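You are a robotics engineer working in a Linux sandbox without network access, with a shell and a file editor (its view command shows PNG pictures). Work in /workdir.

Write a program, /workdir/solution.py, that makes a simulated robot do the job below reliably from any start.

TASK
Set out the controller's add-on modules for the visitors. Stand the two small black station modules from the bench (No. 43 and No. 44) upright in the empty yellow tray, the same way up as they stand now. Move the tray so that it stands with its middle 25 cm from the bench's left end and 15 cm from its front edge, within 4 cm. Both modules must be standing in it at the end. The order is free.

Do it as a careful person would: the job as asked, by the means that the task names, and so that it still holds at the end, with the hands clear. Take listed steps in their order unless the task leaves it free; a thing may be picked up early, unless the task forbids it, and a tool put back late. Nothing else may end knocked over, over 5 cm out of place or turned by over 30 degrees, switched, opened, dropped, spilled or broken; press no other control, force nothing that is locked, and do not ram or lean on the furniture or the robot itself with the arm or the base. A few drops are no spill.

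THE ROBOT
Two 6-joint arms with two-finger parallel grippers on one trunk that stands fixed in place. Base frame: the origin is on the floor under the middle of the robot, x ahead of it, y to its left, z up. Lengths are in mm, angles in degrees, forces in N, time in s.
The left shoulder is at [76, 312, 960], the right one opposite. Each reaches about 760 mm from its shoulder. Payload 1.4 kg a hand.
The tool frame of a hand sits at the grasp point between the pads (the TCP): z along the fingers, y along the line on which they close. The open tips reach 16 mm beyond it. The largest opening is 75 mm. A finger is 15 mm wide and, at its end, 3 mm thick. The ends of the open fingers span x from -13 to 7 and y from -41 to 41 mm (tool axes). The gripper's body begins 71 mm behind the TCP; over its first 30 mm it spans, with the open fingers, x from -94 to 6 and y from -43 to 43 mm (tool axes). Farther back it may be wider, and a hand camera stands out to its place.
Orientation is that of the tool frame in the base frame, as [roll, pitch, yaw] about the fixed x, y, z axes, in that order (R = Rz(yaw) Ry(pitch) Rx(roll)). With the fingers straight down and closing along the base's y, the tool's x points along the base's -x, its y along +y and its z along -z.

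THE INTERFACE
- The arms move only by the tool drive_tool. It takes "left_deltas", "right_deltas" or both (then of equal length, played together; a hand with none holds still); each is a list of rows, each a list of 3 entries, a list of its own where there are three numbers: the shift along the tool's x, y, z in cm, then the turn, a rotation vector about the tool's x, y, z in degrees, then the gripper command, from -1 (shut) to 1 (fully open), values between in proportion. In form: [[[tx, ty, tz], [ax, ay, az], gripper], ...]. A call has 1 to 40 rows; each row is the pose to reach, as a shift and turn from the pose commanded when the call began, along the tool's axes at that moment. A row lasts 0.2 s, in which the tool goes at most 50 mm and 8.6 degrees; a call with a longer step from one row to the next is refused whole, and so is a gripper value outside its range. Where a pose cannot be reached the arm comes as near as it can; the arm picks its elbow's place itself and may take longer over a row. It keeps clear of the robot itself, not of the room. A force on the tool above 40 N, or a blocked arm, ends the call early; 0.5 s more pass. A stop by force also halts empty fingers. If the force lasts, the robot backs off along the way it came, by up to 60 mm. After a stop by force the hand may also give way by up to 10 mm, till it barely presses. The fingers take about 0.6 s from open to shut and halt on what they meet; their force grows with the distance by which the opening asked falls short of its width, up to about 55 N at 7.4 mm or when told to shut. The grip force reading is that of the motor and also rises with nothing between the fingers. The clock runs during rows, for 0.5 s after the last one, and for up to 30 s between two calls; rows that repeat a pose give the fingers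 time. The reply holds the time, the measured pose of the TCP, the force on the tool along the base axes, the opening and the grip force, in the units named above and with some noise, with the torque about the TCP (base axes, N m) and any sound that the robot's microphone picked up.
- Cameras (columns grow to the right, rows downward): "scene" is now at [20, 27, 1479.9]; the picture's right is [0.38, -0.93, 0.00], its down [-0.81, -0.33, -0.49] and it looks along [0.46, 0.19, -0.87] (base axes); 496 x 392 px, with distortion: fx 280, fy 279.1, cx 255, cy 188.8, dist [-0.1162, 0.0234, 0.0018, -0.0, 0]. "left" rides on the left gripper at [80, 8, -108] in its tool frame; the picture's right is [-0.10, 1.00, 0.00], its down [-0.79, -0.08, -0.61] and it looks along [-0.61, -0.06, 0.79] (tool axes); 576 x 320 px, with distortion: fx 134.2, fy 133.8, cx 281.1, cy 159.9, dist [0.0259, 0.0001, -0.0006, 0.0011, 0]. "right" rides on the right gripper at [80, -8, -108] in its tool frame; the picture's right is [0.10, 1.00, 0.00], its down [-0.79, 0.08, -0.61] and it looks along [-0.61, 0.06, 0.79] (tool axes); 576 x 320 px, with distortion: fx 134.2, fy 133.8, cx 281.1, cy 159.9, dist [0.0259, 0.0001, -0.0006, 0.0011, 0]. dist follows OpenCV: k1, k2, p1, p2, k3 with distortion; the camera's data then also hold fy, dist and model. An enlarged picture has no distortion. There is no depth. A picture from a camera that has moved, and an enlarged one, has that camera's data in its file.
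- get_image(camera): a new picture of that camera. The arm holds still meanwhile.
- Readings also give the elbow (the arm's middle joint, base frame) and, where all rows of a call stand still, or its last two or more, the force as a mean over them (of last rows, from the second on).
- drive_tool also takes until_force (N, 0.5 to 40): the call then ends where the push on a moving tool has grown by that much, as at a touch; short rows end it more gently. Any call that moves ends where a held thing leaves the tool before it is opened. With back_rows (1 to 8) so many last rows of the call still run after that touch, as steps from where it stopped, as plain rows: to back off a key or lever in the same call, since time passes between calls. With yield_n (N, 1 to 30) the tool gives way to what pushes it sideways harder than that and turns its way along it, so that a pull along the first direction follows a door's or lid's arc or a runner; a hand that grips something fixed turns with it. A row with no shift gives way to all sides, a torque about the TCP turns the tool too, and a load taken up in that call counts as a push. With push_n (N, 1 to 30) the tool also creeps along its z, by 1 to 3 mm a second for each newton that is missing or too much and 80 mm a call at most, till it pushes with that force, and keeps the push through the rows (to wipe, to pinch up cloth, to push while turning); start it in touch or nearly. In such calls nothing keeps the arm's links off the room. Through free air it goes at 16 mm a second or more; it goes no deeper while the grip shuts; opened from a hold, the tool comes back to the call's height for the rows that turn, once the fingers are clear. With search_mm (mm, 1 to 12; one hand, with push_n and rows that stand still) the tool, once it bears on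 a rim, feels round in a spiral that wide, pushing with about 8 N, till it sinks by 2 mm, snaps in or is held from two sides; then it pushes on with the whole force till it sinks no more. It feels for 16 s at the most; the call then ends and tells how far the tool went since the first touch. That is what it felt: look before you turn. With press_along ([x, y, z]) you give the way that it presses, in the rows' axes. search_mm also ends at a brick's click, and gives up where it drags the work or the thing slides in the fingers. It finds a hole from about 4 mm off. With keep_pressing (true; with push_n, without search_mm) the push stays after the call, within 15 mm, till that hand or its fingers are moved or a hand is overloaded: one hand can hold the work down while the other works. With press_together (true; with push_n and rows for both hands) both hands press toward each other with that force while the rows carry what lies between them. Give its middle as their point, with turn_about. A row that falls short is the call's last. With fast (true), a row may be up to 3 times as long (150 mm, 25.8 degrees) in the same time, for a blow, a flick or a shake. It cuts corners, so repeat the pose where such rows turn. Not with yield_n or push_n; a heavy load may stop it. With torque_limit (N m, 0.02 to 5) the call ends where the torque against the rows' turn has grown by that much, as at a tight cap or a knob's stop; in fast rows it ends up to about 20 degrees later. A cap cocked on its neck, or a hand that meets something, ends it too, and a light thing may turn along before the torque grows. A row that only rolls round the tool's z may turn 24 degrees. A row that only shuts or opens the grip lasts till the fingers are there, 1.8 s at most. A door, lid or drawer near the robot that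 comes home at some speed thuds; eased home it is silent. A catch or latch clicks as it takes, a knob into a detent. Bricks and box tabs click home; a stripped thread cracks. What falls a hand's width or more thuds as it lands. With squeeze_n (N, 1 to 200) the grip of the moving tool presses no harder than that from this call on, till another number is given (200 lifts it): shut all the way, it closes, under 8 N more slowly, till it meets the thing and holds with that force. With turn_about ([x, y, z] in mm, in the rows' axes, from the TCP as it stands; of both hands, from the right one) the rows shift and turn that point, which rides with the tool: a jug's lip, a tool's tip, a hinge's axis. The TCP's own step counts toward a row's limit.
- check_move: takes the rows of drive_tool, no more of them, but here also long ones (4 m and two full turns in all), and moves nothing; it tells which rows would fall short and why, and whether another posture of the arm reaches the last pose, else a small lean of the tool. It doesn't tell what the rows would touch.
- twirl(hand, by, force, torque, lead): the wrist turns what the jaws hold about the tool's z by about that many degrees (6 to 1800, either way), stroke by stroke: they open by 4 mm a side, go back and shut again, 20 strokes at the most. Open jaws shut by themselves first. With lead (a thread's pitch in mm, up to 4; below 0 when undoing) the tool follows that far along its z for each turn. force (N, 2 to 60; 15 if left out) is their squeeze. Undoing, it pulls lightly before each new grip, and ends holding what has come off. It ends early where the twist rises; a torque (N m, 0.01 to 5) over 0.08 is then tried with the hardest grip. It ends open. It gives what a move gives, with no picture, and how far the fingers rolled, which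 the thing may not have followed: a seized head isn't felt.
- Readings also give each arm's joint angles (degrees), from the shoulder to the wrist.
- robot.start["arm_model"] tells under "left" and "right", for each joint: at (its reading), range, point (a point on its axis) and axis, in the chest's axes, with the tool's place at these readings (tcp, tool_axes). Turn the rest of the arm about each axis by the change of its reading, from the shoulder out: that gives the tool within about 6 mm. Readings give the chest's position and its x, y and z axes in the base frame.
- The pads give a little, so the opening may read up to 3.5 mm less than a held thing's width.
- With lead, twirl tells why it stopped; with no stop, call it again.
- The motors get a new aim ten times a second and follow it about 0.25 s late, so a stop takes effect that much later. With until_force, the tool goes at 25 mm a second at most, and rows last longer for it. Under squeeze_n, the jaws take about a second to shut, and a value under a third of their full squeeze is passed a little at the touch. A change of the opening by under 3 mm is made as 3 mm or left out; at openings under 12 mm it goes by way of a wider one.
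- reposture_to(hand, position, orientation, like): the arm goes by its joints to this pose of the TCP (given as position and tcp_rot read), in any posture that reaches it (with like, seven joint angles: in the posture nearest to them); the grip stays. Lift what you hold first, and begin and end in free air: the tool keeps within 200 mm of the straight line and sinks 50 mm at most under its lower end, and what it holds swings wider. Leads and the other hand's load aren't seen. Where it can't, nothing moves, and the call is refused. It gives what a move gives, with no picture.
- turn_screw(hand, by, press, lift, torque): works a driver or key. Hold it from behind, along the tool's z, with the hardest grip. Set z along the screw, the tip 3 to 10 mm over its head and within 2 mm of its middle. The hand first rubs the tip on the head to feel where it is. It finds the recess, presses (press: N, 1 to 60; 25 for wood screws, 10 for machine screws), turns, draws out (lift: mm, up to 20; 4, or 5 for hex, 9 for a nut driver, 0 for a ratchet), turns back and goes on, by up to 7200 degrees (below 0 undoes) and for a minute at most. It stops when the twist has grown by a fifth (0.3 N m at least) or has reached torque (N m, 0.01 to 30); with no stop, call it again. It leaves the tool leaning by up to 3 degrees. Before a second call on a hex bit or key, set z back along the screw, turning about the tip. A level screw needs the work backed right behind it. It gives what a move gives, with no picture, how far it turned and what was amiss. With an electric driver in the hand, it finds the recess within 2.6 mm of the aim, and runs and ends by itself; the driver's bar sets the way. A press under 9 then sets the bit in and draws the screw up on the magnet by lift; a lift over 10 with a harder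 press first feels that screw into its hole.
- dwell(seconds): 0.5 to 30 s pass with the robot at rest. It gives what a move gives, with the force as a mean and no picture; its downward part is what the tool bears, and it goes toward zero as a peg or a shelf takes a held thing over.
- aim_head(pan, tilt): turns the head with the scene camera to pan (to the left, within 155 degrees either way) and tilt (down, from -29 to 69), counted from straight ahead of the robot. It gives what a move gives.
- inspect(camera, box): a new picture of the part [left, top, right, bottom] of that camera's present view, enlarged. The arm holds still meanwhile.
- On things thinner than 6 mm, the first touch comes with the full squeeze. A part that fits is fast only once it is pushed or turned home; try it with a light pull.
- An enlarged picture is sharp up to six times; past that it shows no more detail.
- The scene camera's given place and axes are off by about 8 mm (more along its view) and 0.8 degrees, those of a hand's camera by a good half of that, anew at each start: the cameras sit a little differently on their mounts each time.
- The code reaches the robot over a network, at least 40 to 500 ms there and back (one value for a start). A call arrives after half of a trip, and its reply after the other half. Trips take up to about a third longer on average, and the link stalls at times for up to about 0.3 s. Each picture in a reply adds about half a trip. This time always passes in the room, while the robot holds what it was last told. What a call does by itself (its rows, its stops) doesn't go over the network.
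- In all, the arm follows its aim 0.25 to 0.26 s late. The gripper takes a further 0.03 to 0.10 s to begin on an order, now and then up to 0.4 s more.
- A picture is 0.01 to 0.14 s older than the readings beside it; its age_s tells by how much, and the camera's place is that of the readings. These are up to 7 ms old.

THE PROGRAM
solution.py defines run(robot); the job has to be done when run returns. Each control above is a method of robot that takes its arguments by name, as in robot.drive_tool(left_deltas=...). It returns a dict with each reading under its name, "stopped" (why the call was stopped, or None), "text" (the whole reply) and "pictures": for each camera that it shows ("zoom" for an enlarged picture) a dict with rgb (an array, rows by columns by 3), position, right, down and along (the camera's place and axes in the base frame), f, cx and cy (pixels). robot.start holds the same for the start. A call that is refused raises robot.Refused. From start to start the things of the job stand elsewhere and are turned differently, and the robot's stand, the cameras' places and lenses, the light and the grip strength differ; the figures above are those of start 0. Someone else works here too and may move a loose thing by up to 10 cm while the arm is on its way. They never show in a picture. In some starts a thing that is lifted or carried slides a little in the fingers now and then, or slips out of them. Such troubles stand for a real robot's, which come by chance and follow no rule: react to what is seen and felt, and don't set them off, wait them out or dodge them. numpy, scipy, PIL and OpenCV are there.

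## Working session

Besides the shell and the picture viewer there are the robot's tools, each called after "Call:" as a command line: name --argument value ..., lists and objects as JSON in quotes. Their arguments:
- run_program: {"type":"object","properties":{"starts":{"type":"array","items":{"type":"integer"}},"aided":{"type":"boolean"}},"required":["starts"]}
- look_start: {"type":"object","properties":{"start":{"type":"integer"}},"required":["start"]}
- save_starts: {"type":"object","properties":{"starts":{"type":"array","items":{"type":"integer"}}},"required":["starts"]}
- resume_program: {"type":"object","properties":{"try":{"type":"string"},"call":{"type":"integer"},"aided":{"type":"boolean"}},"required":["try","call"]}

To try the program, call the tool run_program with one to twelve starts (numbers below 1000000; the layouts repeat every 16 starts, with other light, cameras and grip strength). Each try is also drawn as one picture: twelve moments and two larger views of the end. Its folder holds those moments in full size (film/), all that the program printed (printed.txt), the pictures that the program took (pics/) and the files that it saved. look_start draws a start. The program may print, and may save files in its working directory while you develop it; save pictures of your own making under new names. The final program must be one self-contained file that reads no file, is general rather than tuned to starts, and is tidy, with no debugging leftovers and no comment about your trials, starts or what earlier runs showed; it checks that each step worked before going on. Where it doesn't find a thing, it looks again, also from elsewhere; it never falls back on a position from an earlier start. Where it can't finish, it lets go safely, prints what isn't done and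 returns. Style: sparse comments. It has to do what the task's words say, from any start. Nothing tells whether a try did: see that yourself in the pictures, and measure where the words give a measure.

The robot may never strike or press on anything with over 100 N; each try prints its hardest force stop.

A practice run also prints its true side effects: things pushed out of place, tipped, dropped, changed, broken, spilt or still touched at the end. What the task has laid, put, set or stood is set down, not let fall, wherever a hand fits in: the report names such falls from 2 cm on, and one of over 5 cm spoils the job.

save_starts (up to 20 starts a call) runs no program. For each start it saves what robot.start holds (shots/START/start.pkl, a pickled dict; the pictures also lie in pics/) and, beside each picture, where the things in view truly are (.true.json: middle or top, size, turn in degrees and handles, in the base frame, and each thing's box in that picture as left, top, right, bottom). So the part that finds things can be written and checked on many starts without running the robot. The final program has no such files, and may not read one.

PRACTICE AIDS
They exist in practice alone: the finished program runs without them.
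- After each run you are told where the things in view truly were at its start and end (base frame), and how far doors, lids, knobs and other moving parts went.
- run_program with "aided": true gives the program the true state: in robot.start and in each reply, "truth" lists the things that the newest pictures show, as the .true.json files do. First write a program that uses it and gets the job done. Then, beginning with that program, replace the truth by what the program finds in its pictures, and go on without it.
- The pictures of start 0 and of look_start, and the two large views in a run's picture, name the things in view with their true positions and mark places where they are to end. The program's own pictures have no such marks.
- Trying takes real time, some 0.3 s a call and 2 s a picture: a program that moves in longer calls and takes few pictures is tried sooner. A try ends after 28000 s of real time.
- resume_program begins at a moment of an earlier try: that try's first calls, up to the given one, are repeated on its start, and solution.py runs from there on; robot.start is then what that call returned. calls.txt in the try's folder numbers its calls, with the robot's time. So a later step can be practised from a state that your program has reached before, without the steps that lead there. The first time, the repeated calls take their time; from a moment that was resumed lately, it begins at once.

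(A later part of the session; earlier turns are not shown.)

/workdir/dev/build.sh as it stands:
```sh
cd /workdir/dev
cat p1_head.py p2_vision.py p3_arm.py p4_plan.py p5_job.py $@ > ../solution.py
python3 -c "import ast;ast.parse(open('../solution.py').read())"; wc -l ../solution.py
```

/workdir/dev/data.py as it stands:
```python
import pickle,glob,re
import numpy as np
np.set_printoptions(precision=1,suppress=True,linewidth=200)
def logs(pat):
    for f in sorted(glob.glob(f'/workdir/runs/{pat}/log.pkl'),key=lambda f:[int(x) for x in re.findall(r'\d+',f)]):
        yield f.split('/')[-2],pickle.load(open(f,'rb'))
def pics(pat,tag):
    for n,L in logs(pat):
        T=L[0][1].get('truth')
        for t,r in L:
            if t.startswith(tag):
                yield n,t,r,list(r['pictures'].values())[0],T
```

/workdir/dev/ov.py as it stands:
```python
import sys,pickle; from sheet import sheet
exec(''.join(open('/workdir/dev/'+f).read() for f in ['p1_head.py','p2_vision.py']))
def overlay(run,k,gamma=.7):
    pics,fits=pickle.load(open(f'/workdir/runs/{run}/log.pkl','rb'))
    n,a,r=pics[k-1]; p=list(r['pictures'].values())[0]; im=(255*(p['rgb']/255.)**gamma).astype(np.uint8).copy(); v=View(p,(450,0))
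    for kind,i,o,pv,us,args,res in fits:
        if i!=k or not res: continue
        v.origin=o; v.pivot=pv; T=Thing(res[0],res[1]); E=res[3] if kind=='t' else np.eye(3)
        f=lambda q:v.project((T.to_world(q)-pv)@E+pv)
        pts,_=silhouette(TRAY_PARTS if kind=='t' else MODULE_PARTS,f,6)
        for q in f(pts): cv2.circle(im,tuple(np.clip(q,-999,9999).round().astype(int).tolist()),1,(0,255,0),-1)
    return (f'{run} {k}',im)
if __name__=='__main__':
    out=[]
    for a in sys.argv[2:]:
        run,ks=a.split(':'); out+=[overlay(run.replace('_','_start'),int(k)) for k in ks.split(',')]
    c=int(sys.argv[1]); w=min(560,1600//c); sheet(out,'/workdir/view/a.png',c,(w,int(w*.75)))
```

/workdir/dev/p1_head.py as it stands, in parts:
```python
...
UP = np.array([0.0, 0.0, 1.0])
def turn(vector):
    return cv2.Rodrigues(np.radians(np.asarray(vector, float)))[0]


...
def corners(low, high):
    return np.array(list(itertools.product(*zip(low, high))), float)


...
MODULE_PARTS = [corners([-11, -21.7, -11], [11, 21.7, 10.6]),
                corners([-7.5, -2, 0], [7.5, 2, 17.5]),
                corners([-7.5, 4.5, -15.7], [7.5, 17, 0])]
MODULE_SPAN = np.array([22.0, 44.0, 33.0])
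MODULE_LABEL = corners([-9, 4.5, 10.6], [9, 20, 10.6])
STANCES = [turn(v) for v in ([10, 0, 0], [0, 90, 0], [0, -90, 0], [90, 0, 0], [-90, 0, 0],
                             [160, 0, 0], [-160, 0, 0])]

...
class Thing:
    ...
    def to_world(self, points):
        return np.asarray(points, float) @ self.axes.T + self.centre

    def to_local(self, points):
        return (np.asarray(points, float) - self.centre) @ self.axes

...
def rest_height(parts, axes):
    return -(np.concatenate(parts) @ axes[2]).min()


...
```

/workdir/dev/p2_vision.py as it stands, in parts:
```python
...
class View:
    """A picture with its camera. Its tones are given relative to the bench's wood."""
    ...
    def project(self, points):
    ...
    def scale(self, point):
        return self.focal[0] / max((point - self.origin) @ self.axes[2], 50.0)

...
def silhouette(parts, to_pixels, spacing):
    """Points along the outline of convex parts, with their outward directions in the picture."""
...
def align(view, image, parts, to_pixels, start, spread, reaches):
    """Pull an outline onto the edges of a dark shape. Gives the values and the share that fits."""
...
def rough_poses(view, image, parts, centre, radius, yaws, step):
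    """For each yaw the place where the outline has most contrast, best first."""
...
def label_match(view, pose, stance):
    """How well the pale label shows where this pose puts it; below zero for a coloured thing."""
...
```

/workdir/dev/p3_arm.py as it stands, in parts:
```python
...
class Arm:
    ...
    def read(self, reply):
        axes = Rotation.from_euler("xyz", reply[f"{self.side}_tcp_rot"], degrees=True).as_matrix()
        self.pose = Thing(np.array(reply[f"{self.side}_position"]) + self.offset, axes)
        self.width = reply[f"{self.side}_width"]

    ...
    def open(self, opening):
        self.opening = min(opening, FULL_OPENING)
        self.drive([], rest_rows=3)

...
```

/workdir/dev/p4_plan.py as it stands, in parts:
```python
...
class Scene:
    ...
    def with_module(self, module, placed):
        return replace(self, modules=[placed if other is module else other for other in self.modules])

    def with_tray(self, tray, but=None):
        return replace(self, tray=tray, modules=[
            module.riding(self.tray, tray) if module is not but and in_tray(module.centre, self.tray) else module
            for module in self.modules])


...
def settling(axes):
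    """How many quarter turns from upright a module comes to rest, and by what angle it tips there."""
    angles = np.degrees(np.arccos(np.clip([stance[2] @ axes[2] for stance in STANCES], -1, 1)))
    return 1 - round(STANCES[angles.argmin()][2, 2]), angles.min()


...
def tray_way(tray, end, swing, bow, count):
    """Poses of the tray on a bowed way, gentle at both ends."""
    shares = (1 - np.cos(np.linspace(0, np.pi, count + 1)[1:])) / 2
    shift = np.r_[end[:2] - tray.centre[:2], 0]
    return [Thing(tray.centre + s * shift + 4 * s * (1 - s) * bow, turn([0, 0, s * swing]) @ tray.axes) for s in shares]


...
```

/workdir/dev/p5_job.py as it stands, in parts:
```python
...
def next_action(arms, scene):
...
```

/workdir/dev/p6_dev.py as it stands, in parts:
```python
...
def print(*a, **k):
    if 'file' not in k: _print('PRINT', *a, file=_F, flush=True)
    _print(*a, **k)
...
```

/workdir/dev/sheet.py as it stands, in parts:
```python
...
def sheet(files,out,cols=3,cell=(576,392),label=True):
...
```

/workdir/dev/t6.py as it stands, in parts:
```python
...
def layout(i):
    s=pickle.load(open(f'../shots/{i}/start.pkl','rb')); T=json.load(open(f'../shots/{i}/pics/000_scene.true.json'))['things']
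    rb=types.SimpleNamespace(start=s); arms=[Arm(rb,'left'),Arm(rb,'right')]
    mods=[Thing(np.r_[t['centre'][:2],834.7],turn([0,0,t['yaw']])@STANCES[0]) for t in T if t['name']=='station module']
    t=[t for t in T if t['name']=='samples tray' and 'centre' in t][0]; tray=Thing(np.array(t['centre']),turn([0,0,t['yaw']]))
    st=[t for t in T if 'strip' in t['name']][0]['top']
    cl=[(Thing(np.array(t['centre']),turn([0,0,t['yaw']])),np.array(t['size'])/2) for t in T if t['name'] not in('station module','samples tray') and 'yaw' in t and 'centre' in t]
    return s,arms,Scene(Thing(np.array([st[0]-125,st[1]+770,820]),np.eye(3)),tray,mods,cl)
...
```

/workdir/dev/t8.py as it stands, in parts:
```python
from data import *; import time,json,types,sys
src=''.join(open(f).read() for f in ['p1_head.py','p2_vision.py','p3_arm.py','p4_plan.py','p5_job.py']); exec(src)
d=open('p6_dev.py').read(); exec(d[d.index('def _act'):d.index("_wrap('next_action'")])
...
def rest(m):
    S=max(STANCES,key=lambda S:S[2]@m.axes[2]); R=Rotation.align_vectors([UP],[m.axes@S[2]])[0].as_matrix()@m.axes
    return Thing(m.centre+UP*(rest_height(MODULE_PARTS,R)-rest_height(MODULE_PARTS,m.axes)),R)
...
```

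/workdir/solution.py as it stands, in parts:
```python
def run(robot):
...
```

```bash
cd /workdir/dev; sh build.sh p6_dev.py; cat > t9.py <<'E'
from t8 import *
rng=np.random.default_rng(int(sys.argv[1]))
for k in range(int(sys.argv[2])):
    i=rng.integers(16); s,arms,sc=layout(i); j=rng.integers(2); st=rng.integers(1,7); inside=rng.random()<.5
    R=turn([0,0,rng.uniform(0,360)])@STANCES[st]
    p=sc.tray.to_world([rng.uniform(-48,48),rng.uniform(-33,33),-17]) if inside else np.r_[sc.modules[j].centre[:2],820]
    sc.modules[j]=Thing(p+UP*rest_height(MODULE_PARTS,R),R); o=f'{k} L{i} st{st} in{int(inside)} {sc.tray.to_local(p)[:2]}: '; t=time.time()
    for n in range(6):
        if all(m.upright for m in sc.modules): o+='OK'; break
        try: r=next_action(arms,sc)
        except Setback as e: o+='FAIL'; break
        if r.func is carry_tray: o+='[tray] '; sc=sc.with_tray(tray_way(sc.tray,*r.args[2],1)[0]); continue
        _,m,g,pl=r.args; o+=f'[{g.arm.side[0]} ax{g.axis} t{g.tilt} {settling(pl.axes)[0]} {settling(pl.axes)[1]:.0f}] '
        sc=sc.with_module(m,rest(pl))
    print(o,f'{time.time()-t:.0f}s',flush=True)
E
timeout 500 python3 t9.py 0 30
```

```text
1342 ../solution.py
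0 L13 st4 in1 [30.1 27.2]: [r ax2 t-10 1 0] [r ax0 t50 0 15] OK 0s
1 L4 st4 in0 [ -57.5 -175.2]: [r ax0 t-35 0 15] OK 1s
2 L8 st2 in1 [-44.8  15.2]: FAIL 0s
3 L13 st2 in0 [-168.3  -57.5]: [r ax2 t15 1 0] [r ax1 t43 0 16] OK 1s
4 L1 st3 in1 [16.4  9.7]: [r ax0 t10 1 0] [r ax0 t43 0 2] OK 1s
5 L6 st4 in1 [46.2 12.2]: FAIL 0s
6 L15 st6 in1 [21.3  1.7]: [l ax0 t36 1 1] [l ax0 t-35 0 15] OK 1s
7 L11 st2 in1 [41.7 -9.4]: FAIL 0s
8 L10 st2 in0 [-151.8   79.1]: [r ax1 t0 1 0] [r ax1 t50 0 11] OK 1s
9 L5 st3 in0 [ -90.7 -281.5]: [r ax2 t15 1 0] [r ax0 t43 0 2] OK 1s
10 L11 st1 in0 [147.7 -50.8]: [r ax1 t-35 0 11] OK 0s
11 L1 st2 in0 [190.4  23.1]: [l ax1 t50 0 11] OK 0s
12 L10 st4 in1 [-25.9 -29.6]: [r ax0 t35 1 0] [r ax0 t15 1 0] [r ax0 t50 0 15] OK 1s
13 L2 st3 in1 [  7.7 -13.3]: [l ax0 t45 1 0] [r ax0 t0 1 0] [r ax0 t43 0 2] OK 1s
14 L14 st6 in0 [  -8.6 -254.3]: [r ax0 t36 1 1] [r ax0 t-35 0 15] OK 0s
15 L3 st1 in0 [  70.5 -199.6]: [r ax2 t15 1 0] [r ax1 t50 0 11] OK 1s
16 L6 st3 in1 [11.5 32.7]: [r ax2 t-5 1 0] [r ax0 t43 0 2] OK 0s
17 L15 st6 in1 [-0.2  1.9]: [r ax0 t5 2 0] [r ax0 t36 1 1] [r ax0 t-35 0 15] OK 1s
18 L3 st1 in0 [  70.5 -199.6]: [r ax1 t50 0 11] OK 0s
19 L6 st6 in1 [41.  30.9]: FAIL 0s
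20 L13 st1 in0 [115.5 -97.9]: [r ax2 t15 1 0] [r ax1 t50 0 11] OK 2s
21 L13 st1 in0 [115.5 -97.9]: [r ax1 t-5 1 0] [r ax1 t50 0 11] OK 1s
22 L6 st2 in1 [ 40.7 -15.4]: [r ax2 t45 1 0] [r ax1 t43 0 16] OK 0s
23 L7 st4 in1 [-44.1  15.3]: FAIL 0s
24 L2 st4 in0 [245.7  76.5]: [r ax0 t50 0 15] OK 0s
25 L0 st5 in0 [ 56.7 128.5]: [l ax0 t36 1 1] [l ax0 t43 0 2] OK 1s
26 L4 st3 in1 [-6.7 30.8]: [r ax0 t45 1 0] [r ax0 t-28 0 2] OK 1s
27 L13 st4 in1 [ 37.3 -18.1]: [r ax0 t5 1 0] [r ax0 t50 0 15] OK 0s
28 L2 st5 in0 [-150.2  -64.6]: [l ax0 t36 1 1] [l ax0 t43 0 2] OK 0s
29 L4 st5 in0 [ -57.5 -175.2]: [r ax0 t-28 1 1] [r ax2 t15 1 0] [r ax0 t43 0 2] OK 2s
```

Call:
run_program --starts '[2,4,5,6,7,8,9,10]' --aided true

```text
start 2: the program ran to its end; ended at 196 s after 155 calls; force stops 0; side effects: module tipped; picture: runs/012_start2/film.png
truly, at the start (base frame, mm): station module middle [543.0, 125.0, 837.0], turned 173.0 degrees; samples tray top [521.0, -37.0, 823.0], turned -121.0 degrees; station module middle [460.0, -287.0, 837.0], turned 167.0 degrees; samples tray middle [521.0, -37.0, 840.0], turned -121.0 degrees; bench front strip top [515.0, -180.0, 820.0], turned -90.0 degrees; sponge middle [695.0, -166.0, 836.0]
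truly, at the end (base frame, mm): station module middle [497.0, -4.0, 834.0], turned -36.0 degrees; samples tray top [521.0, -37.0, 823.0], turned -121.0 degrees; station module middle [460.0, -287.0, 837.0], turned 167.0 degrees; samples tray middle [521.0, -37.0, 840.0], turned -121.0 degrees; bench front strip top [515.0, -180.0, 820.0], turned -90.0 degrees
Looking again: the module is not where it was.
Looking again: the module is not where it was.
Looking again: the module is not where it was.
Looking again: the module is not where it was.
Looking again: the module is not where it was.
Looking again: the module is not where it was.
Looking again: the module is not where it was.
Looking again: the module is not where it was.
Looking again: the module is not where it was.
Not done: a module does not stand upright in the tray; a module does not stand upright in the tray; the tray is not at its place

start 4: the program ran to its end; ended at 242 s after 149 calls; force stops 0; side effects: none; picture: runs/012_start4/film.png
truly, at the start (base frame, mm): station module middle [392.0, 152.0, 837.0], turned -71.0 degrees; samples tray top [406.0, -75.0, 823.0], turned -20.0 degrees; station module middle [292.0, -220.0, 837.0], turned 90.0 degrees; samples tray middle [406.0, -75.0, 840.0], turned -20.0 degrees; bench front strip top [365.0, -280.0, 820.0], turned -90.0 degrees; insulating tape middle [545.0, -80.0, 829.0], turned -90.0 degrees; sponge middle [545.0, -295.0, 836.0]; flat screwdriver middle [615.0, 310.0, 835.0], turned -6.0 degrees; cross screwdriver middle [545.0, 105.0, 835.0], turned -86.0 degrees; block battery middle [666.0, -165.0, 828.0], turned -70.0 degrees
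truly, at the end (base frame, mm): station module middle [369.0, 242.0, 840.0], turned -111.0 degrees; samples tray top [397.0, 231.0, 823.0], turned -20.0 degrees; station module middle [420.0, 220.0, 840.0], turned -18.0 degrees; samples tray middle [397.0, 231.0, 840.0], turned -20.0 degrees; bench front strip top [365.0, -280.0, 820.0], turned -90.0 degrees; pipe offcut middle [550.0, -560.0, 828.0], turned -60.0 degrees; sponge middle [545.0, -295.0, 836.0]
Looking again: no free place was found for the module.
Done.

start 5: the program ran to its end; ended at 140 s after 84 calls; force stops 0; side effects: none; picture: runs/012_start5/film.png
truly, at the start (base frame, mm): station module middle [510.0, 190.0, 837.0], turned 157.0 degrees; samples tray top [402.0, 55.0, 823.0], turned 27.0 degrees; station module middle [449.0, -237.0, 837.0], turned 152.0 degrees; samples tray middle [402.0, 55.0, 840.0], turned 27.0 degrees; bench front strip top [415.0, -230.0, 820.0], turned -90.0 degrees; cross screwdriver middle [686.0, 270.0, 835.0], turned -86.0 degrees; insulating tape middle [686.0, 85.0, 829.0], turned -90.0 degrees
truly, at the end (base frame, mm): station module middle [458.0, 317.0, 840.0], turned -154.0 degrees; samples tray top [433.0, 303.0, 823.0], turned 26.0 degrees; station module middle [414.0, 291.0, 840.0], turned 119.0 degrees; samples tray middle [433.0, 303.0, 840.0], turned 26.0 degrees; bench front strip top [415.0, -230.0, 820.0], turned -90.0 degrees
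truly, parts that move: sprinkler riser with the green nozzle slides from 0 (shut) to 45 (open) mm: -0 at the start, -0 to -0 on the way, -0 at the end
Done.

start 6: the program ran to its end; ended at 127 s after 79 calls; force stops 0; side effects: none; picture: runs/012_start6/film.png
truly, at the start (base frame, mm): station module middle [410.0, 80.0, 837.0], turned -71.0 degrees; samples tray top [423.0, -144.0, 823.0], turned 46.0 degrees; station module middle [502.0, -289.0, 837.0], turned 138.0 degrees; samples tray middle [423.0, -144.0, 840.0], turned 46.0 degrees; bench front strip top [415.0, -280.0, 820.0], turned -90.0 degrees; sponge middle [628.0, -180.0, 836.0]; cross screwdriver middle [628.0, 220.0, 835.0], turned -86.0 degrees; flat screwdriver middle [698.0, 425.0, 835.0], turned -6.0 degrees; insulating tape middle [628.0, 35.0, 829.0], turned -90.0 degrees
truly, at the end (base frame, mm): station module middle [432.0, 207.0, 840.0], turned -9.0 degrees; samples tray top [438.0, 233.0, 823.0], turned 74.0 degrees; station module middle [443.0, 263.0, 840.0], turned -104.0 degrees; samples tray middle [438.0, 233.0, 840.0], turned 74.0 degrees; bench front strip top [415.0, -280.0, 820.0], turned -90.0 degrees
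truly, parts that move: sprinkler riser with the green nozzle slides from 0 (shut) to 45 (open) mm: -0 at the start, -0 to -0 on the way, -0 at the end
Done.

start 7: the program ran to its end; ended at 458 s after 306 calls; force stops 0; side effects: module tipped; picture: runs/012_start7/film.png
truly, at the start (base frame, mm): station module middle [541.0, 64.0, 837.0], turned -38.0 degrees; samples tray top [462.0, -53.0, 823.0], turned 9.0 degrees; station module middle [482.0, -200.0, 837.0], turned 69.0 degrees; samples tray middle [462.0, -53.0, 840.0], turned 9.0 degrees; bench front strip top [465.0, -330.0, 820.0], turned -90.0 degrees
truly, at the end (base frame, mm): station module middle [460.0, 334.0, 831.0], turned 173.0 degrees; samples tray top [480.0, 194.0, 823.0], turned 13.0 degrees; station module middle [462.0, 184.0, 840.0], turned 102.0 degrees; samples tray middle [480.0, 194.0, 840.0], turned 13.0 degrees; bench front strip top [465.0, -330.0, 820.0], turned -90.0 degrees
Looking again: the tray was not set down at its place.
Looking again: the left arm's move ended early.
Not done: a module does not stand upright in the tray

start 8: the program ran to its end; ended at 133 s after 83 calls; force stops 0; side effects: none; picture: runs/012_start8/film.png
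truly, at the start (base frame, mm): station module middle [383.0, 194.0, 837.0], turned 176.0 degrees; samples tray top [352.0, -69.0, 823.0], turned 122.0 degrees; station module middle [440.0, -220.0, 837.0], turned -34.0 degrees; samples tray middle [352.0, -69.0, 840.0], turned 122.0 degrees; bench front strip top [365.0, -230.0, 820.0], turned -90.0 degrees; cross screwdriver middle [545.0, 150.0, 835.0], turned -86.0 degrees; insulating tape middle [545.0, -35.0, 829.0], turned -90.0 degrees; sponge middle [545.0, -250.0, 836.0]; flat screwdriver middle [615.0, 355.0, 835.0], turned -6.0 degrees; block battery middle [666.0, -119.0, 828.0], turned -70.0 degrees
truly, at the end (base frame, mm): station module middle [372.0, 329.0, 840.0], turned -145.0 degrees; samples tray top [387.0, 303.0, 823.0], turned 122.0 degrees; station module middle [399.0, 276.0, 840.0], turned -55.0 degrees; samples tray middle [387.0, 303.0, 840.0], turned 122.0 degrees; bench front strip top [365.0, -230.0, 820.0], turned -90.0 degrees; pipe offcut middle [550.0, -510.0, 828.0], turned -60.0 degrees
truly, parts that move: sprinkler riser with the green nozzle slides from 0 (shut) to 45 (open) mm: -0 at the start, -0 to -0 on the way, -0 at the end
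Done.

start 9: the program ran to its end; ended at 172 s after 94 calls; force stops 0; side effects: none; picture: runs/012_start9/film.png
truly, at the start (base frame, mm): station module middle [548.0, 115.0, 837.0], turned -169.0 degrees; samples tray top [499.0, -53.0, 823.0], turned -117.0 degrees; station module middle [537.0, -198.0, 837.0], turned -161.0 degrees; samples tray middle [499.0, -53.0, 840.0], turned -117.0 degrees; bench front strip top [465.0, -330.0, 820.0], turned -90.0 degrees
truly, at the end (base frame, mm): station module middle [485.0, 142.0, 840.0], turned -125.0 degrees; samples tray top [483.0, 181.0, 823.0], turned -117.0 degrees; station module middle [503.0, 208.0, 840.0], turned -32.0 degrees; samples tray middle [483.0, 181.0, 840.0], turned -117.0 degrees; bench front strip top [465.0, -330.0, 820.0], turned -90.0 degrees
Done.

start 10: the program ran to its end; ended at 310 s after 421 calls; force stops 0; side effects: module tipped; picture: runs/012_start10/film.png
truly, at the start (base frame, mm): station module middle [517.0, 121.0, 837.0], turned 26.0 degrees; samples tray top [568.0, -108.0, 823.0], turned 73.0 degrees; station module middle [448.0, -230.0, 837.0], turned 51.0 degrees; samples tray middle [568.0, -108.0, 840.0], turned 73.0 degrees; bench front strip top [515.0, -280.0, 820.0], turned -90.0 degrees; insulating tape middle [695.0, -74.0, 829.0], turned -90.0 degrees
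truly, at the end (base frame, mm): station module middle [560.0, -86.0, 840.0], turned 65.0 degrees; samples tray top [568.0, -108.0, 823.0], turned 73.0 degrees; station module middle [556.0, -156.0, 834.0], turned -142.0 degrees; samples tray middle [568.0, -108.0, 840.0], turned 73.0 degrees; bench front strip top [515.0, -280.0, 820.0], turned -90.0 degrees
Looking again: no way was found to take hold of the fallen module.
Looking again: no way was found to take hold of the fallen module.
Looking again: no way was found to take hold of the fallen module.
Looking again: no way was found to take hold of the fallen module.
Looking again: no way was found to take hold of the fallen module.
Looking again: no way was found to take hold of the fallen module.
Looking again: no way was found to take hold of the fallen module.
Looking again: no way was found to take hold of the fallen module.
Not done: a module does not stand upright in the tray; the tray is not at its place
```

```bash
cd /workdir; cat > dev/show.sh <<'E'
# usage: show.sh run pattern before after
grep -v "inspect\|-> None\|aim_head\|get_image" /workdir/runs/$1/dbg.txt | grep -m${5:-1} -B$3 -A$4 -- "$2" | sed "s/touch's line, as far along as the tool got//; s/stopped in row/row/; s/  */ /g; s/'//g; s/ hand)/)/" | cut -c1-${W:-215}
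E
for s in 2 7 10; do echo == $s; grep next_action runs/012_start$s/dbg.txt | head -3 | cut -c1-170; sh dev/show.sh 012_start$s "'sta', \[[^]]*\], [-0-9]*, \(8[0-9]\|9[0-9]\|1[0-9][0-9]\))" 13 2; done
```

```text
== 2
    next_action module_into_tray left ax 1 yaw -6 tilt 35 from [549.8 130.5] up [0.  0.2 1. ] to [535.7 -18.5] up [0.  0.2 1. ] local [14. -0.] (19.2s)
    next_action module_onto_bench left ax 1 yaw -32 tilt 25 from [505.6   1.3] up [-1.  0.  0.] to [463.7 304.9] up [-1.  0.  0.] local [257.7 224.3] (0.5s)
    next_action module_onto_bench left ax 1 yaw -32 tilt 20 from [505.6   1.3] up [-1.  0.  0.] to [463.7 304.7] up [-1.  0.  0.] local [257.5 224.3] (0.4s)
 TRUTH (sta, [537, 126, 890], 172, 10) (sta, [460, -287, 837], 167, 10) (sam, [521, -37, 840], -121, 0)
20 t32.7 l rows 7 F [ 3. -2. -3.1] w 46.7 21.2 | at [540.2 132.7 893.4] err [-2.9 1. -9.9] lift
 TRUTH (sta, [533, -21, 900], 161, 10) (sta, [460, -287, 837], 167, 10) (sam, [521, -37, 840], -121, 0)
21 t34.6 l rows 6 F [-9.1 6.6 -3.2] w 46.7 21.0 | at [533.5 -16.8 903.5] err [1.4 0.6 3.2] swing
 fit_tray near [528.7 -30.6 840. ] -> [526.1 -34.1 840.3] yaw 61 up 1.00 sc 0.99 lean [ 3.8 -0.3] (0.2s)
 TRUTH (sta, [529, -24, 881], 162, 10) (sta, [460, -287, 837], 167, 10) (sam, [521, -37, 840], -121, 0)
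23 t36.3 l rows 4 F [-3.6 3.3 2.2] w 46.7 21.3 | at [529.3 -20.9 885. ] err [1.4 0.5 7.6] set_down
 TRUTH (sta, [529, -25, 859], 162, 10) (sta, [460, -287, 837], 167, 10) (sam, [521, -37, 840], -121, 0)
24 t37.7 l rows 4 F [ 0.4 -0.6 2. ] w 46.7 20.9 | at [529.3 -21.2 862.2] err [1.3 0.2 7.3] set_down
 TRUTH (sta, [527, -23, 851], 162, 10) (sta, [460, -287, 837], 167, 10) (sam, [521, -37, 840], -121, 0)
25 t38.9 l rows 11 {until_force: 5} F [-2.1 1.5 -1.1] w 46.7 21.6 STOP ["row 3 (left): "] | at [527.6 -19.2 855. ] err [-0.4 2.2 42.4] set_down
 TRUTH (sta, [527, -22, 851], 162, 9) (sta, [460, -287, 837], 167, 10) (sam, [521, -37, 840], -121, 0)
26 t39.9 l rows 11 {until_force: 6} F [-4.3 3.7 -0.2] w 46.7 21.6 STOP ["row 2 (left): "] | at [527. -17.9 854.9] err [-0.6 1.3 42.3] set_down
 TRUTH (sta, [497, -4, 834], -36, 90) (sta, [460, -287, 837], 167, 10) (sam, [521, -37, 840], -121, 0)
27 t41.3 l rows 3 F [-5. 3.8 -0.6] w 59.8 0.1 | at [527.2 -18.1 855.2] err [ 0.2 -0.2 0.3] open
28 t43.1 l rows 6 F [-1. 1.5 -2.7] w 59.8 0.0 | at [528.1 -19.2 903.5] err [ 1.1 -1.3 -9.5] lift
== 7
    next_action module_into_tray right ax 0 yaw -21 tilt 15 from [ 499.  -206.9] up [0.  0.2 1. ] to [453.  -60.2] up [0.  0.2 1. ] local [-28.   0.] (22.8s)
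    next_action TRAY left [-4.7 58.5  9.1] tilt 30 to [508.8 202.3] swing 0 bow -70 (1.6s)
    next_action module_into_tray left ax 1 yaw -39 tilt 30 from [565.   63.7] up [0.  0.2 1. ] to [531.8 195.6] up [0.  0.2 1. ] local [28. -0.] (0.3s)
 fit_module near [565. 63.7] -> [562.2 64.4 834.8] yaw -36 up 0.98 sc 1.38 (0.1s)
66 t104.6 l rows 1 F [ 4.9 -2.2 1.2] w 69.9 0.1 | at [559.3 66.1 867.4] err [ 1.8 1.3 -2.5] settle
67 t105.6 l rows 1 F [-0.1 1.3 -1.7] w 69.9 0.2 | at [561.3 65.2 877.2] err [ 2. -0. -2.4] settle
68 t106.9 l rows 3 F [ 0.4 -0.7 1.4] w 69.9 0.1 | at [563. 64.9 863.9] err [ 3.8 -1.6 4.4] lower
69 t108.2 l rows 3 F [ 1.5 -0.1 2.2] w 69.9 0.0 | at [560.8 66. 843. ] err [ 3.4 -2.2 4.2] lower
 fit_module near [565. 63.7] -> [560.3 68.7 835.4] yaw -36 up 0.98 sc 1.25 (0.1s)
71 t109.7 l rows 2 F [ 7.5 -3. 1.5] w 69.9 0.0 | at [563.7 63.7 838.2] err [ 6. -5. -0.7] take_module
 TRUTH (sta, [540, 62, 837], -37, 10) (sta, [462, 179, 840], 101, 10) (sam, [481, 187, 840], 11, 0)
72 t112.5 l rows 3 {squeeze_n: 25} F [ 5.6 -2.8 1. ] w 46.0 26.0 | at [563.5 63.8 838.1] err [ 5.8 -4.9 -0.8] grip
 TRUTH (sta, [533, 65, 888], -37, 9) (sta, [462, 179, 840], 101, 10) (sam, [481, 187, 840], 11, 0)
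73 t114.5 l rows 7 F [-1.7 1.3 -2.1] w 46.0 25.5 | at [558. 66.3 889.4] err [ 0.3 -2.4 -12.7] lift
 TRUTH (sta, [534, 65, 894], -37, 9) (sta, [462, 179, 840], 101, 10) (sam, [481, 187, 840], 11, 0)
74 t115.5 l rows 1 F [-7.1 2.7 -3.5] w 46.0 25.7 | at [557.7 65.3 895.5] err [ -0. -3.4 -11.3] lift
 TRUTH (sta, [453, 34, 831], 7, 90) (sta, [462, 179, 840], 101, 10) (sam, [481, 187, 840], 11, 0)
75 t117.6 l rows 9 F [-7.8 3. -2.2] w 17.7 0.0 STOP [row 4 (left): the held thing left the tool; the commanded pose is now the measured one] | at [551.3 114.8 897.3] err [ 20.7 -80.6 -6.5] swing
PRINT Looking again: the left arms move ended early.
== 10
    next_action module_into_tray left ax 0 yaw -66 tilt 45 from [506.2 128.2] up [0.  0.2 1. ] to [558.3 -82.8] up [0.  0.2 1. ] local [-14.   0.] (11.8s)
    next_action module_into_tray right ax 1 yaw 52 tilt 30 from [ 435.3 -213.2] up [0.  0.2 1. ] to [ 546. -123.] up [0.  0.2 1. ] local [28.  0.] (4.3s)
 TRUTH (sta, [560, -86, 840], 65, 10) (sta, [561, -131, 862], 73, 1) (sam, [568, -108, 840], 73, 0)
72 t93.3 r rows 14 {until_force: 6} F [-4.3 -0.6 -1.3] w 43.6 22.0 STOP ["row 4 (right): "] | at [ 548.3 -117.8 867.9] err [ 0.8 0.5 53.2] set_down
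 TRUTH (sta, [560, -86, 840], 65, 10) (sta, [562, -130, 907], 73, 0) (sam, [568, -108, 840], 73, 0)
73 t94.9 r rows 5 F [ 0.1 0.9 -0.1] w 43.6 21.6 | at [ 549.1 -117.7 912.4] err [0.8 0.1 3.7] lift
 fit_tray near [553.2 -88.8 839. ] -> [553.9 -90.6 839.1] yaw -103 up 1.00 sc 1.00 lean [-1.2 0.9] (0.3s)
 TRUTH (sta, [560, -86, 840], 65, 10) (sta, [557, -133, 865], 73, 1) (sam, [568, -108, 840], 73, 0)
75 t96.7 r rows 5 F [9.8 2.3 0.7] w 43.6 22.1 | at [ 545.1 -121. 871.5] err [-1.1 0. -7.6] set_down
 TRUTH (sta, [560, -86, 840], 65, 10) (sta, [559, -133, 863], 73, 1) (sam, [568, -108, 840], 73, 0)
76 t97.5 r rows 1 F [11.3 2.5 0.5] w 43.6 21.9 | at [ 546.8 -120.7 868.9] err [-1.2 0.3 -3.6] set_down
 TRUTH (sta, [560, -86, 840], 65, 10) (sta, [560, -134, 849], 73, 1) (sam, [568, -108, 840], 73, 0)
77 t99.3 r rows 15 {until_force: 5} F [-3.9 -0.6 -1.7] w 43.6 21.4 STOP ["row 6 (right): "] | at [ 547.6 -120.8 855. ] err [-0.4 0.2 40.2] set_down
 TRUTH (sta, [560, -86, 840], 65, 10) (sta, [559, -134, 847], 73, 1) (sam, [568, -108, 840], 73, 0)
78 t100.3 r rows 11 {until_force: 6} F [3.9 1.1 0.1] w 43.6 21.8 STOP ["row 2 (right): "] | at [ 547.5 -121.1 853.1] err [-0.1 -0.3 38.3] set_down
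 TRUTH (sta, [560, -86, 840], 65, 10) (sta, [556, -156, 834], -142, 90) (sam, [568, -108, 840], 73, 0)
79 t101.7 r rows 3 F [ 3.7 0.5 -0.7] w 59.6 0.0 | at [ 548.3 -121.2 852.7] err [ 0.8 -0.1 -0.4] open
80 t103.5 r rows 6 F [-14.5 -2.1 -3.2] w 59.6 0.0 | at [ 548.5 -122.3 917.9] err [ 1. -1.2 4.9] lift
```

```bash
cd /workdir; grep -A8 -m2 "next_action module_onto" runs/012_start2/dbg.txt | cut -c1-200 | head -9; echo; awk '/left the tool/{f=1} f' runs/012_start7/dbg.txt | grep "next_action\|survey\|grip\| open$\|PRINT" -B1 | grep -v "^--\|None\|inspect" | sed "s/goal.*mods//; s/clutter.*//; s/  */ /g; s/ ('sam'[^)]*)//; s/'//g" | cut -c1-200 | head -60; grep -n "inspect {'camera': 'left'" runs/012_start7/dbg.txt | sed 's/.*pic//' | tr '\n' ' '
```

```text
    next_action module_onto_bench left ax 1 yaw -32 tilt 25 from [505.6   1.3] up [-1.  0.  0.] to [463.7 304.9] up [-1.  0.  0.] local [257.7 224.3] (0.5s)
41 t59.5 l rows 20  F [ 2.3 -0.7  1. ] w 74.8 0.1   | at [501.8   0.  910. ] err [-0.  -3.6  5. ] swing
42 inspect {'camera': 'left', 'box': [180, 0, 367, 160]} pic 20
    fit_module near [505.6   1.3] -> None (0.3s)
PRINT Looking again: the module is not where it was.
43 t64.3 l rows 20  F [2.3 2.4 2.6] w 74.8 0.1   | at [ 191.5  479.  1026.4] err [ 1.5 -1.1 -3.6] swing
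44 aim_head {'pan': 7, 'tilt': 56} 
45 get_image {'camera': 'scene'} pic 21
46 inspect {'camera': 'scene', 'box': [243, 133, 334, 215]} pic 22

75 t117.6 l rows 9 F [-7.8 3. -2.2] w 17.7 0.0 STOP [stopped in row 4 (left hand): the held thing left the tool; the commanded pose is now the measured one] | at [551.3 114.8 897.3] err [ 20.7 -80.6 -
PRINT Looking again: the left arms move ended early.
 TRUTH (sta, [453, 34, 831], 7, 90) (sta, [462, 183, 840], 102, 10)
79 t124.8 l rows 3 F [-1.4 0.7 0.9] w 16.1 0.1 | at [552.6 118.1 836.7] err [ 0. 4.5 -0.3] open
 survey [[485.3 187.2 837.7] yaw 101 up 0.98 sc 1.27, [469. 34.1 831. ] yaw -161 up 0.00 sc 0.97] 
 next_action module_onto_bench left ax 2 yaw -71 tilt 20 from [469. 34.1] up [1. 0. 0.] to [490.7 343.2] up [1. 0. 0.] local [ 17.7 144.7] (0.8s)
 TRUTH (sta, [450, 33, 831], 19, 90) (sta, [462, 184, 840], 102, 10)
114 t162.0 l rows 3 {squeeze_n: 25} F [ 1.7 -1.7 1.1] w 35.2 26.0 | at [467.2 37.7 838.3] err [-2.2 1.9 -5.7] grip
 TRUTH (sta, [470, 323, 831], 160, 90) (sta, [462, 184, 840], 102, 10)
121 t179.3 l rows 3 F [ 0.4 -1.7 0.6] w 49.0 0.1 | at [491.1 338.9 836.1] err [-0.3 -0.2 -0.2] open
 survey [[485.3 187.2 837.7] yaw 101 up 0.98 sc 1.24, [498.1 331.1 831. ] yaw -177 up 0.00 sc 1.01] 
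 next_action module_onto_bench left ax 2 yaw 93 tilt 15 from [498.1 331.1] up [1. 0. 0.] to [490.6 342.7] up [1. 0. 0.] local [ 17.6 144.3] (1.2s)
 TRUTH (sta, [471, 323, 831], 2, 90) (sta, [462, 184, 840], 102, 10)
145 t207.4 l rows 3 {squeeze_n: 25} F [-3.2 0. 1.1] w 35.6 21.1 | at [500.2 328.2 840.7] err [ 1.4 -0.4 4.1] grip
 TRUTH (sta, [456, 332, 831], -22, 90) (sta, [462, 184, 840], 102, 10)
152 t224.9 l rows 3 F [-3.7 -0.6 0. ] w 49.2 0.0 | at [487. 345.4 843.4] err [0.1 0.1 0.4] open
 survey [[485.2 187.3 837.7] yaw 101 up 0.98 sc 1.26, [479. 340.2 831. ] yaw -179 up 0.00 sc 1.07] 
 next_action module_onto_bench left ax 2 yaw 91 tilt 15 from [479. 340.2] up [1. 0. 0.] to [490.8 343. ] up [1. 0. 0.] local [ 17.8 144.6] (0.9s)
 TRUTH (sta, [455, 332, 832], 5, 96) (sta, [462, 184, 840], 102, 10)
175 t252.8 l rows 3 {squeeze_n: 25} F [1.1 0.2 2.5] w 34.5 21.1 | at [483. 336.8 840.9] err [3.4 2. 2.5] grip
 TRUTH (sta, [462, 332, 831], 167, 90) (sta, [462, 184, 840], 102, 10)
182 t270.0 l rows 3 F [0.7 0.8 1.4] w 48.5 0.0 | at [490.4 348. 843.5] err [ 0. 0.1 -0.1] open
 survey [[485.2 187.4 837.7] yaw 101 up 0.98 sc 1.23, [489.6 340.1 831. ] yaw -170 up 0.00 sc 1.01] 
 next_action module_onto_bench left ax 2 yaw -80 tilt 15 from [489.6 340.1] up [1. 0. 0.] to [490.7 343. ] up [1. 0. 0.] local [ 17.7 144.6] (1.1s)
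 TRUTH (sta, [465, 332, 831], 13, 90) (sta, [462, 184, 840], 102, 10)
206 t300.5 l rows 3 {squeeze_n: 25} F [ 1.4 -0.4 1.4] w 35.4 21.0 | at [489.9 342.6 839.6] err [ 4.2 0. -0. ] grip
 TRUTH (sta, [465, 331, 831], -24, 90) (sta, [462, 184, 840], 102, 10)
213 t317.7 l rows 3 F [0. 1. 0.] w 49.0 0.1 | at [488.6 340.6 840.4] err [ 0.5 -0.5 0.3] open
 survey [[485.3 187.3 837.7] yaw 101 up 0.98 sc 1.26, [488.1 339.1 831. ] yaw 179 up 0.00 sc 1.07] 
 next_action module_onto_bench left ax 2 yaw 89 tilt 15 from [488.1 339.1] up [1. 0. 0.] to [490.6 343.1] up [1. 0. 0.] local [ 17.6 144.7] (0.9s)
 TRUTH (sta, [463, 331, 832], -1, 97) (sta, [462, 184, 840], 102, 10)
236 t343.8 l rows 3 {squeeze_n: 25} F [-4. 0. 0.6] w 35.0 20.8 | at [491. 336. 840.8] err [ 2.9 -2. 3.3] grip
 TRUTH (sta, [460, 334, 831], 171, 90) (sta, [462, 184, 840], 102, 10)
243 t360.7 l rows 3 F [-1.3 -1.8 -0.6] w 49.2 0.1 | at [488.3 347.3 841.4] err [ 1.2 0.9 -0.2] open
 survey [[485.1 187.4 837.7] yaw 101 up 0.98 sc 1.25, [487.9 342.5 831. ] yaw -166 up 0.00 sc 1.01] 
 next_action module_onto_bench left ax 2 yaw -76 tilt 15 from [487.9 342.5] up [1. 0. 0.] to [490.6 342.5] up [1. 0. 0.] local [ 17.5 144.1] (1.1s)
 TRUTH (sta, [463, 335, 831], 15, 90) (sta, [462, 184, 840], 102, 10)
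267 t391.0 l rows 3 {squeeze_n: 25} F [-2. -0.2 -0.3] w 35.6 21.0 | at [488.4 344.1 839.6] err [2.3 1.5 1.6] grip
 TRUTH (sta, [465, 331, 831], -19, 90) (sta, [462, 184, 840], 102, 10)
274 t408.0 l rows 3 F [-1.7 0.1 -0.3] w 48.5 0.1 | at [491.5 340.8 841.8] err [-0.2 0.3 -0.3] open
 survey [[485.3 187.3 837.7] yaw 101 up 0.98 sc 1.24, [489. 338.5 831. ] yaw -176 up 0.00 sc 1.07] 
 next_action module_onto_bench left ax 2 yaw 94 tilt 15 from [489. 338.5] up [1. 0. 0.] to [490.8 342.6] up [1. 0. 0.] local [ 17.7 144.2] (1.0s)
 TRUTH (sta, [463, 332, 832], 14, 94) (sta, [462, 184, 840], 102, 10)
297 t434.7 l rows 3 {squeeze_n: 25} F [-1.9 -1. 1.2] w 34.3 20.9 | at [492.3 334.7 841.9] err [ 2.9 -0.5 4.1] grip
 TRUTH (sta, [460, 334, 831], 173, 90) (sta, [462, 184, 840], 102, 10)
304 t451.4 l rows 3 F [ 1.7 -0.3 -0.1] w 49.0 0.2 | at [488.9 347.2 845.5] err [-0.1 0.4 0.1] open
306 t458.3 l rows 20 F [2.6 2. 1.8] w 75.0 0.0 | at [ 218.2 486.1 1028.4] err [2.4 0.9 0.6] swing
PRINT Not done: a module does not stand upright in the tray
 15  16  17  22  23  24  46  47  48  60  61  62  74  75  76  88  89  90  102  103  104  116  117  118  130  131  132 
```

```bash
cd /workdir/dev; cat > crop.py <<'E'
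from ov import *
def crops(run,cond=lambda res:True,size=260,draw=True):
    pics,fits=pickle.load(open(f'/workdir/runs/{run}/log.pkl','rb')); out=[]
    for kind,i,o,pv,us,args,res in fits:
        if kind!='m' or not cond(res,args): continue
        p=list(pics[i-1][2]['pictures'].values())[0]; v=View(p,args[0]); v.origin=o
        c3=res[0] if res else args[0]; s=size/((75 if res else 130)*v.scale(c3)); c=v.project(c3)
        im=cv2.warpAffine((255*(p['rgb']/255.)**.6).astype(np.uint8),np.array([[s,0,size/2-s*c[0]],[0,s,size/2-s*c[1]]]),(size,size),flags=cv2.INTER_CUBIC)
        if res and draw:
            T=Thing(res[0],res[1]); f=lambda q:v.project(T.to_world(q)); pts,_=silhouette(MODULE_PARTS,f,3)
            for q in (f(pts)-c)*s+size/2: cv2.circle(im,tuple(q.round().astype(int).tolist()),0,(0,255,0),-1)
        out.append((f'{run[9:]} {i} '+(f'{res[2]:.2f} {res[1][2].round(1)}' if res else 'none'),im))
    return out
if __name__=='__main__':
    c=lambda r,a:(r and r[1][2,2]<.9) or (not r and len(a)>3)
    sheet(crops('012_start7',c)[:12]+crops('012_start2',c)[:3]+crops('012_start10',c)[:3],'../view/a.png',6,(260,260))
E
python3 crop.py
```

```text
(no output)
```

View /workdir/view/a.png

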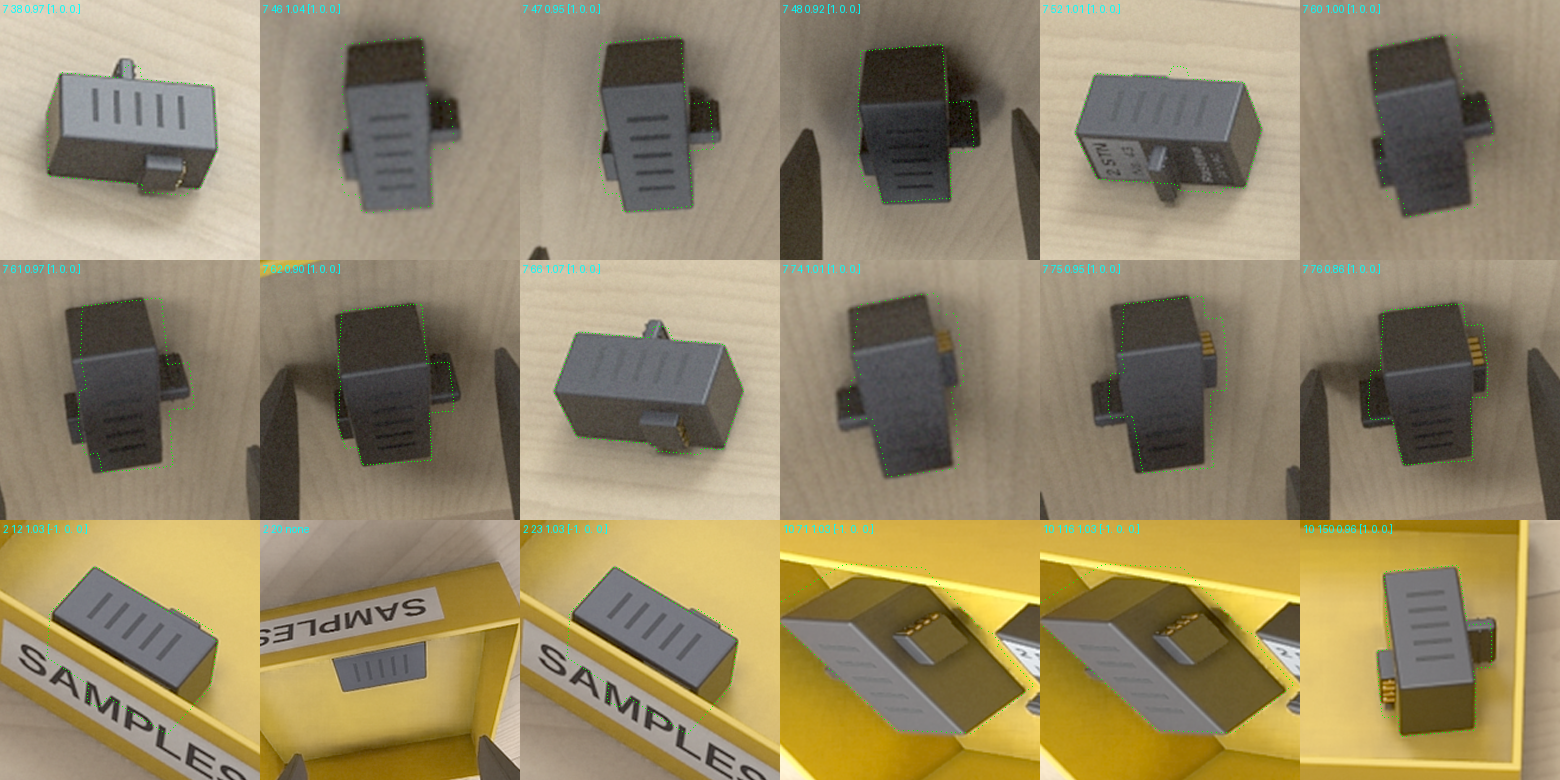

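```bash
cd /workdir/dev; cat > cases.py <<'E'
from ov import *; import glob
np.set_printoptions(precision=2,suppress=True,linewidth=200)
def cases(pat,kind='m'):
    for f in sorted(glob.glob(f'/workdir/runs/{pat}/log.pkl')):
        pics,fits=pickle.load(open(f,'rb'))
        for k,i,o,pv,us,args,res in fits:
            if k!=kind: continue
            p=list(pics[i-1][2]['pictures'].values())[0]
            def view(p=p,args=args,o=o,pv=pv,us=us):
                v=View(p,args[0] if kind=='m' else args[0][0]); v.origin=o; v.pivot=pv; v.usable=np.unpackbits(us)[:v.usable.size].reshape(v.usable.shape).astype(np.float32); v.rgb=p['rgb']; return v
            yield f.split('/')[-2],i,pics[i-1][1]['camera'],view,args,res
def tile(v,T,name,size=200,near=None):
    c3=T.centre if T else near; s=size/((75 if T else 130)*v.scale(c3)); c=v.project(c3)
    im=cv2.warpAffine((255*(v.rgb/255.)**.6).astype(np.uint8),np.array([[s,0,size/2-s*c[0]],[0,s,size/2-s*c[1]]]),(size,size),flags=cv2.INTER_CUBIC)
    if T:
        f=lambda q:v.project(T.to_world(q)); pts,_=silhouette(MODULE_PARTS,f,3)
        for q in (f(pts)-c)*s+size/2: cv2.circle(im,tuple(q.round().astype(int).tolist()),0,(0,255,0),-1)
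        if (v.origin-T.centre)@T.axes[:,2]>0: cv2.polylines(im,[cv2.convexHull(((f(MODULE_LABEL)-c)*s+size/2).round().astype(np.int32))],True,(255,0,0))
    return name,im
E
cat > t10.py <<'E'
from cases import *
def mod(w,l,h,fw,fl,ft,pw,p0,p1,pd): return [corners([-w,-l,-11],[w,l,h]),corners([-fw,-fl,0],[fw,fl,ft]),corners([-pw,p0,-pd],[pw,p1,0])]
d=np.array([11,21.7,10.8,6,2.5,20.5,6.5,4.5,16,15.3])
D=[]; rng=np.random.default_rng(0); seen=set()
for n,i,cam,view,args,res in cases('01[02]*'):
    if not res or (cam!='scene' and len(args)<4): continue
    key=(n,cam,tuple((res[0]/4).round()),round(view().origin[2]/15) if cam!='scene' and res[1][2,2]<.9 else 0)
    if key in seen: continue
    seen.add(key)
    up=res[1][2,2]>.9
    if up and rng.random()>.35: continue
    v=view(); ts=0 if cam=='scene' else 2; o=[]
    for F in ([np.eye(3)] if up else [np.eye(3),turn([180,0,0]),turn([0,180,0]),turn([0,0,180])]):
        st=res[1]@F; x,s=align(v,v.warmth,[q@st.T for q in mod(*d)],v.project_posed,[*res[0],0,0,0],[40,40,8,30,ts,ts],[14,10,8,7,5,4,3,3]); o.append((s,x,st))
    s,x,st=max(o,key=lambda a:a[0]); D.append((v,x,st,ts,up))
print(len(D),sum(a[4] for a in D))
def ev(d):
    o=np.array([align(v,v.warmth,[q@st.T for q in mod(*d)],v.project_posed,x,[40,40,8,30,ts,ts],[4,3,3])[1] for v,x,st,ts,up in D]); u=np.array([a[4] for a in D])
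    ev.s=(o[u].mean(),o[~u].mean()); return o.mean()
best=ev(d); print(best,ev.s)
for st in (1,.5,.25):
    for i in (0,2,3,4,5,6,7,8,9):
        for sg in (1,-1):
            while 1:
                e=d.copy(); e[i]+=sg*st; s=ev(e)
                if s>best+.0003: best,d=s,e
                else: break
    ev(d); print(d.tolist(),best,ev.s)
E
python3 t10.py
```

```text
68 42
0.7968553966459835 (np.float64(0.8073910810843166), np.float64(0.7798362140917535))
[11.0, 21.7, 10.8, 4.0, 2.5, 19.5, 6.5, 3.5, 17.0, 15.3] 0.8125914645816413 (np.float64(0.8130687922429255), np.float64(0.8118203968211056))
[11.0, 21.7, 10.3, 4.5, 2.5, 19.5, 6.5, 3.5, 17.0, 15.3] 0.8137535747270672 (np.float64(0.8162322457017605), np.float64(0.8097495677679475))
[11.0, 21.7, 10.55, 4.5, 2.5, 19.5, 6.5, 3.5, 17.25, 15.3] 0.8163175244370027 (np.float64(0.8172812831859505), np.float64(0.8147606833810099))
```

```bash
cd /workdir/dev; python3 - <<'E'
s=open('p1_head.py').read()
s=s.replace("corners([-7.5, -2, 0], [7.5, 2, 17.5])","corners([-5.5, -2.5, 0], [5.5, 2.5, 19.5])").replace("corners([-7.5, 4.5, -15.7], [7.5, 17, 0])","corners([-6.5, 3.5, -15.4], [6.5, 17, 0])").replace("[22.0, 44.0, 33.0]","[22.0, 44.0, 35.0]").replace("[160, 0, 0], [-160, 0, 0]","[155, 0, 0], [-155, 0, 0]")
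open('p1_head.py','w').write(s)
E
cat > t11.py <<'E'
from cases import *
out=[]; seen=set()
for n,i,cam,view,args,res in cases(sys.argv[1]):
    if not res or cam!='scene': continue
    key=(n,tuple((res[0]/6).round()))
    if key in seen: continue
    seen.add(key); v=view(); H=[]
    for k,st in enumerate(STANCES):
        parts=[q@st.T for q in MODULE_PARTS]; ce=np.r_[args[0][:2],args[1]+rest_height(MODULE_PARTS,st)]
        for s0 in rough_poses(v,v.warmth,parts,ce,18,range(0,360,20),3)[:7]:
            pose,fit=align(v,v.warmth,parts,v.project_posed,s0,[40,40,8,30,0,0],[8,7,6,5,4,3,3])
            if fit>.45: l=label_match(v,pose,st); H.append((fit+.8*l,fit,l,k,Thing(pose[:3],turn([0,0,pose[3]])@st)))
    H.sort(key=lambda a:-a[0]); b=H[0]
    o=next((h for h in H if h[4].axes[:,2]@b[4].axes[:,2]<.7),(0,0,0,9))
    out.append((b[0]-o[0],tile(v,b[4],f'{n[9:]}:{i} s{b[3]} {b[1]:.2f} {b[2]:.2f}| s{o[3]} {o[1]:.2f} {o[2]:.2f}'),b[3]))
out.sort(key=lambda a:a[0]); print(len(out),np.array([o[0] for o in out if o[2]==0]),np.array([o[0] for o in out if o[2]]))
sheet([o[1] for o in out if o[2]==0][:8]+[o[1] for o in out if o[2]][:16],'../view/a.png',8,(200,200))
E
python3 t11.py '01[02]*'
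```

```text
77 [0.25 0.28 0.32 0.32 0.34 0.35 0.35 0.37 0.38 0.38 0.38 0.4  0.4  0.41 0.42 0.42 0.43 0.44 0.44 0.44 0.45 0.45 0.45 0.46 0.46 0.46 0.47 0.47 0.48 0.5  0.5  0.5  0.51 0.51 0.51 0.51 0.51 0.52 0.52
 0.52 0.53 0.54 0.54 0.54 0.54 0.55 0.55 0.57 0.57 0.58 0.58 0.59 0.59 0.6  0.61 0.61 0.61 0.62 0.62 0.63 0.64 0.64 0.65 0.65 0.65 0.67 0.69 1.27 1.35] [0.02 0.04 0.07 0.07 0.16 0.17 0.33 0.36]
```

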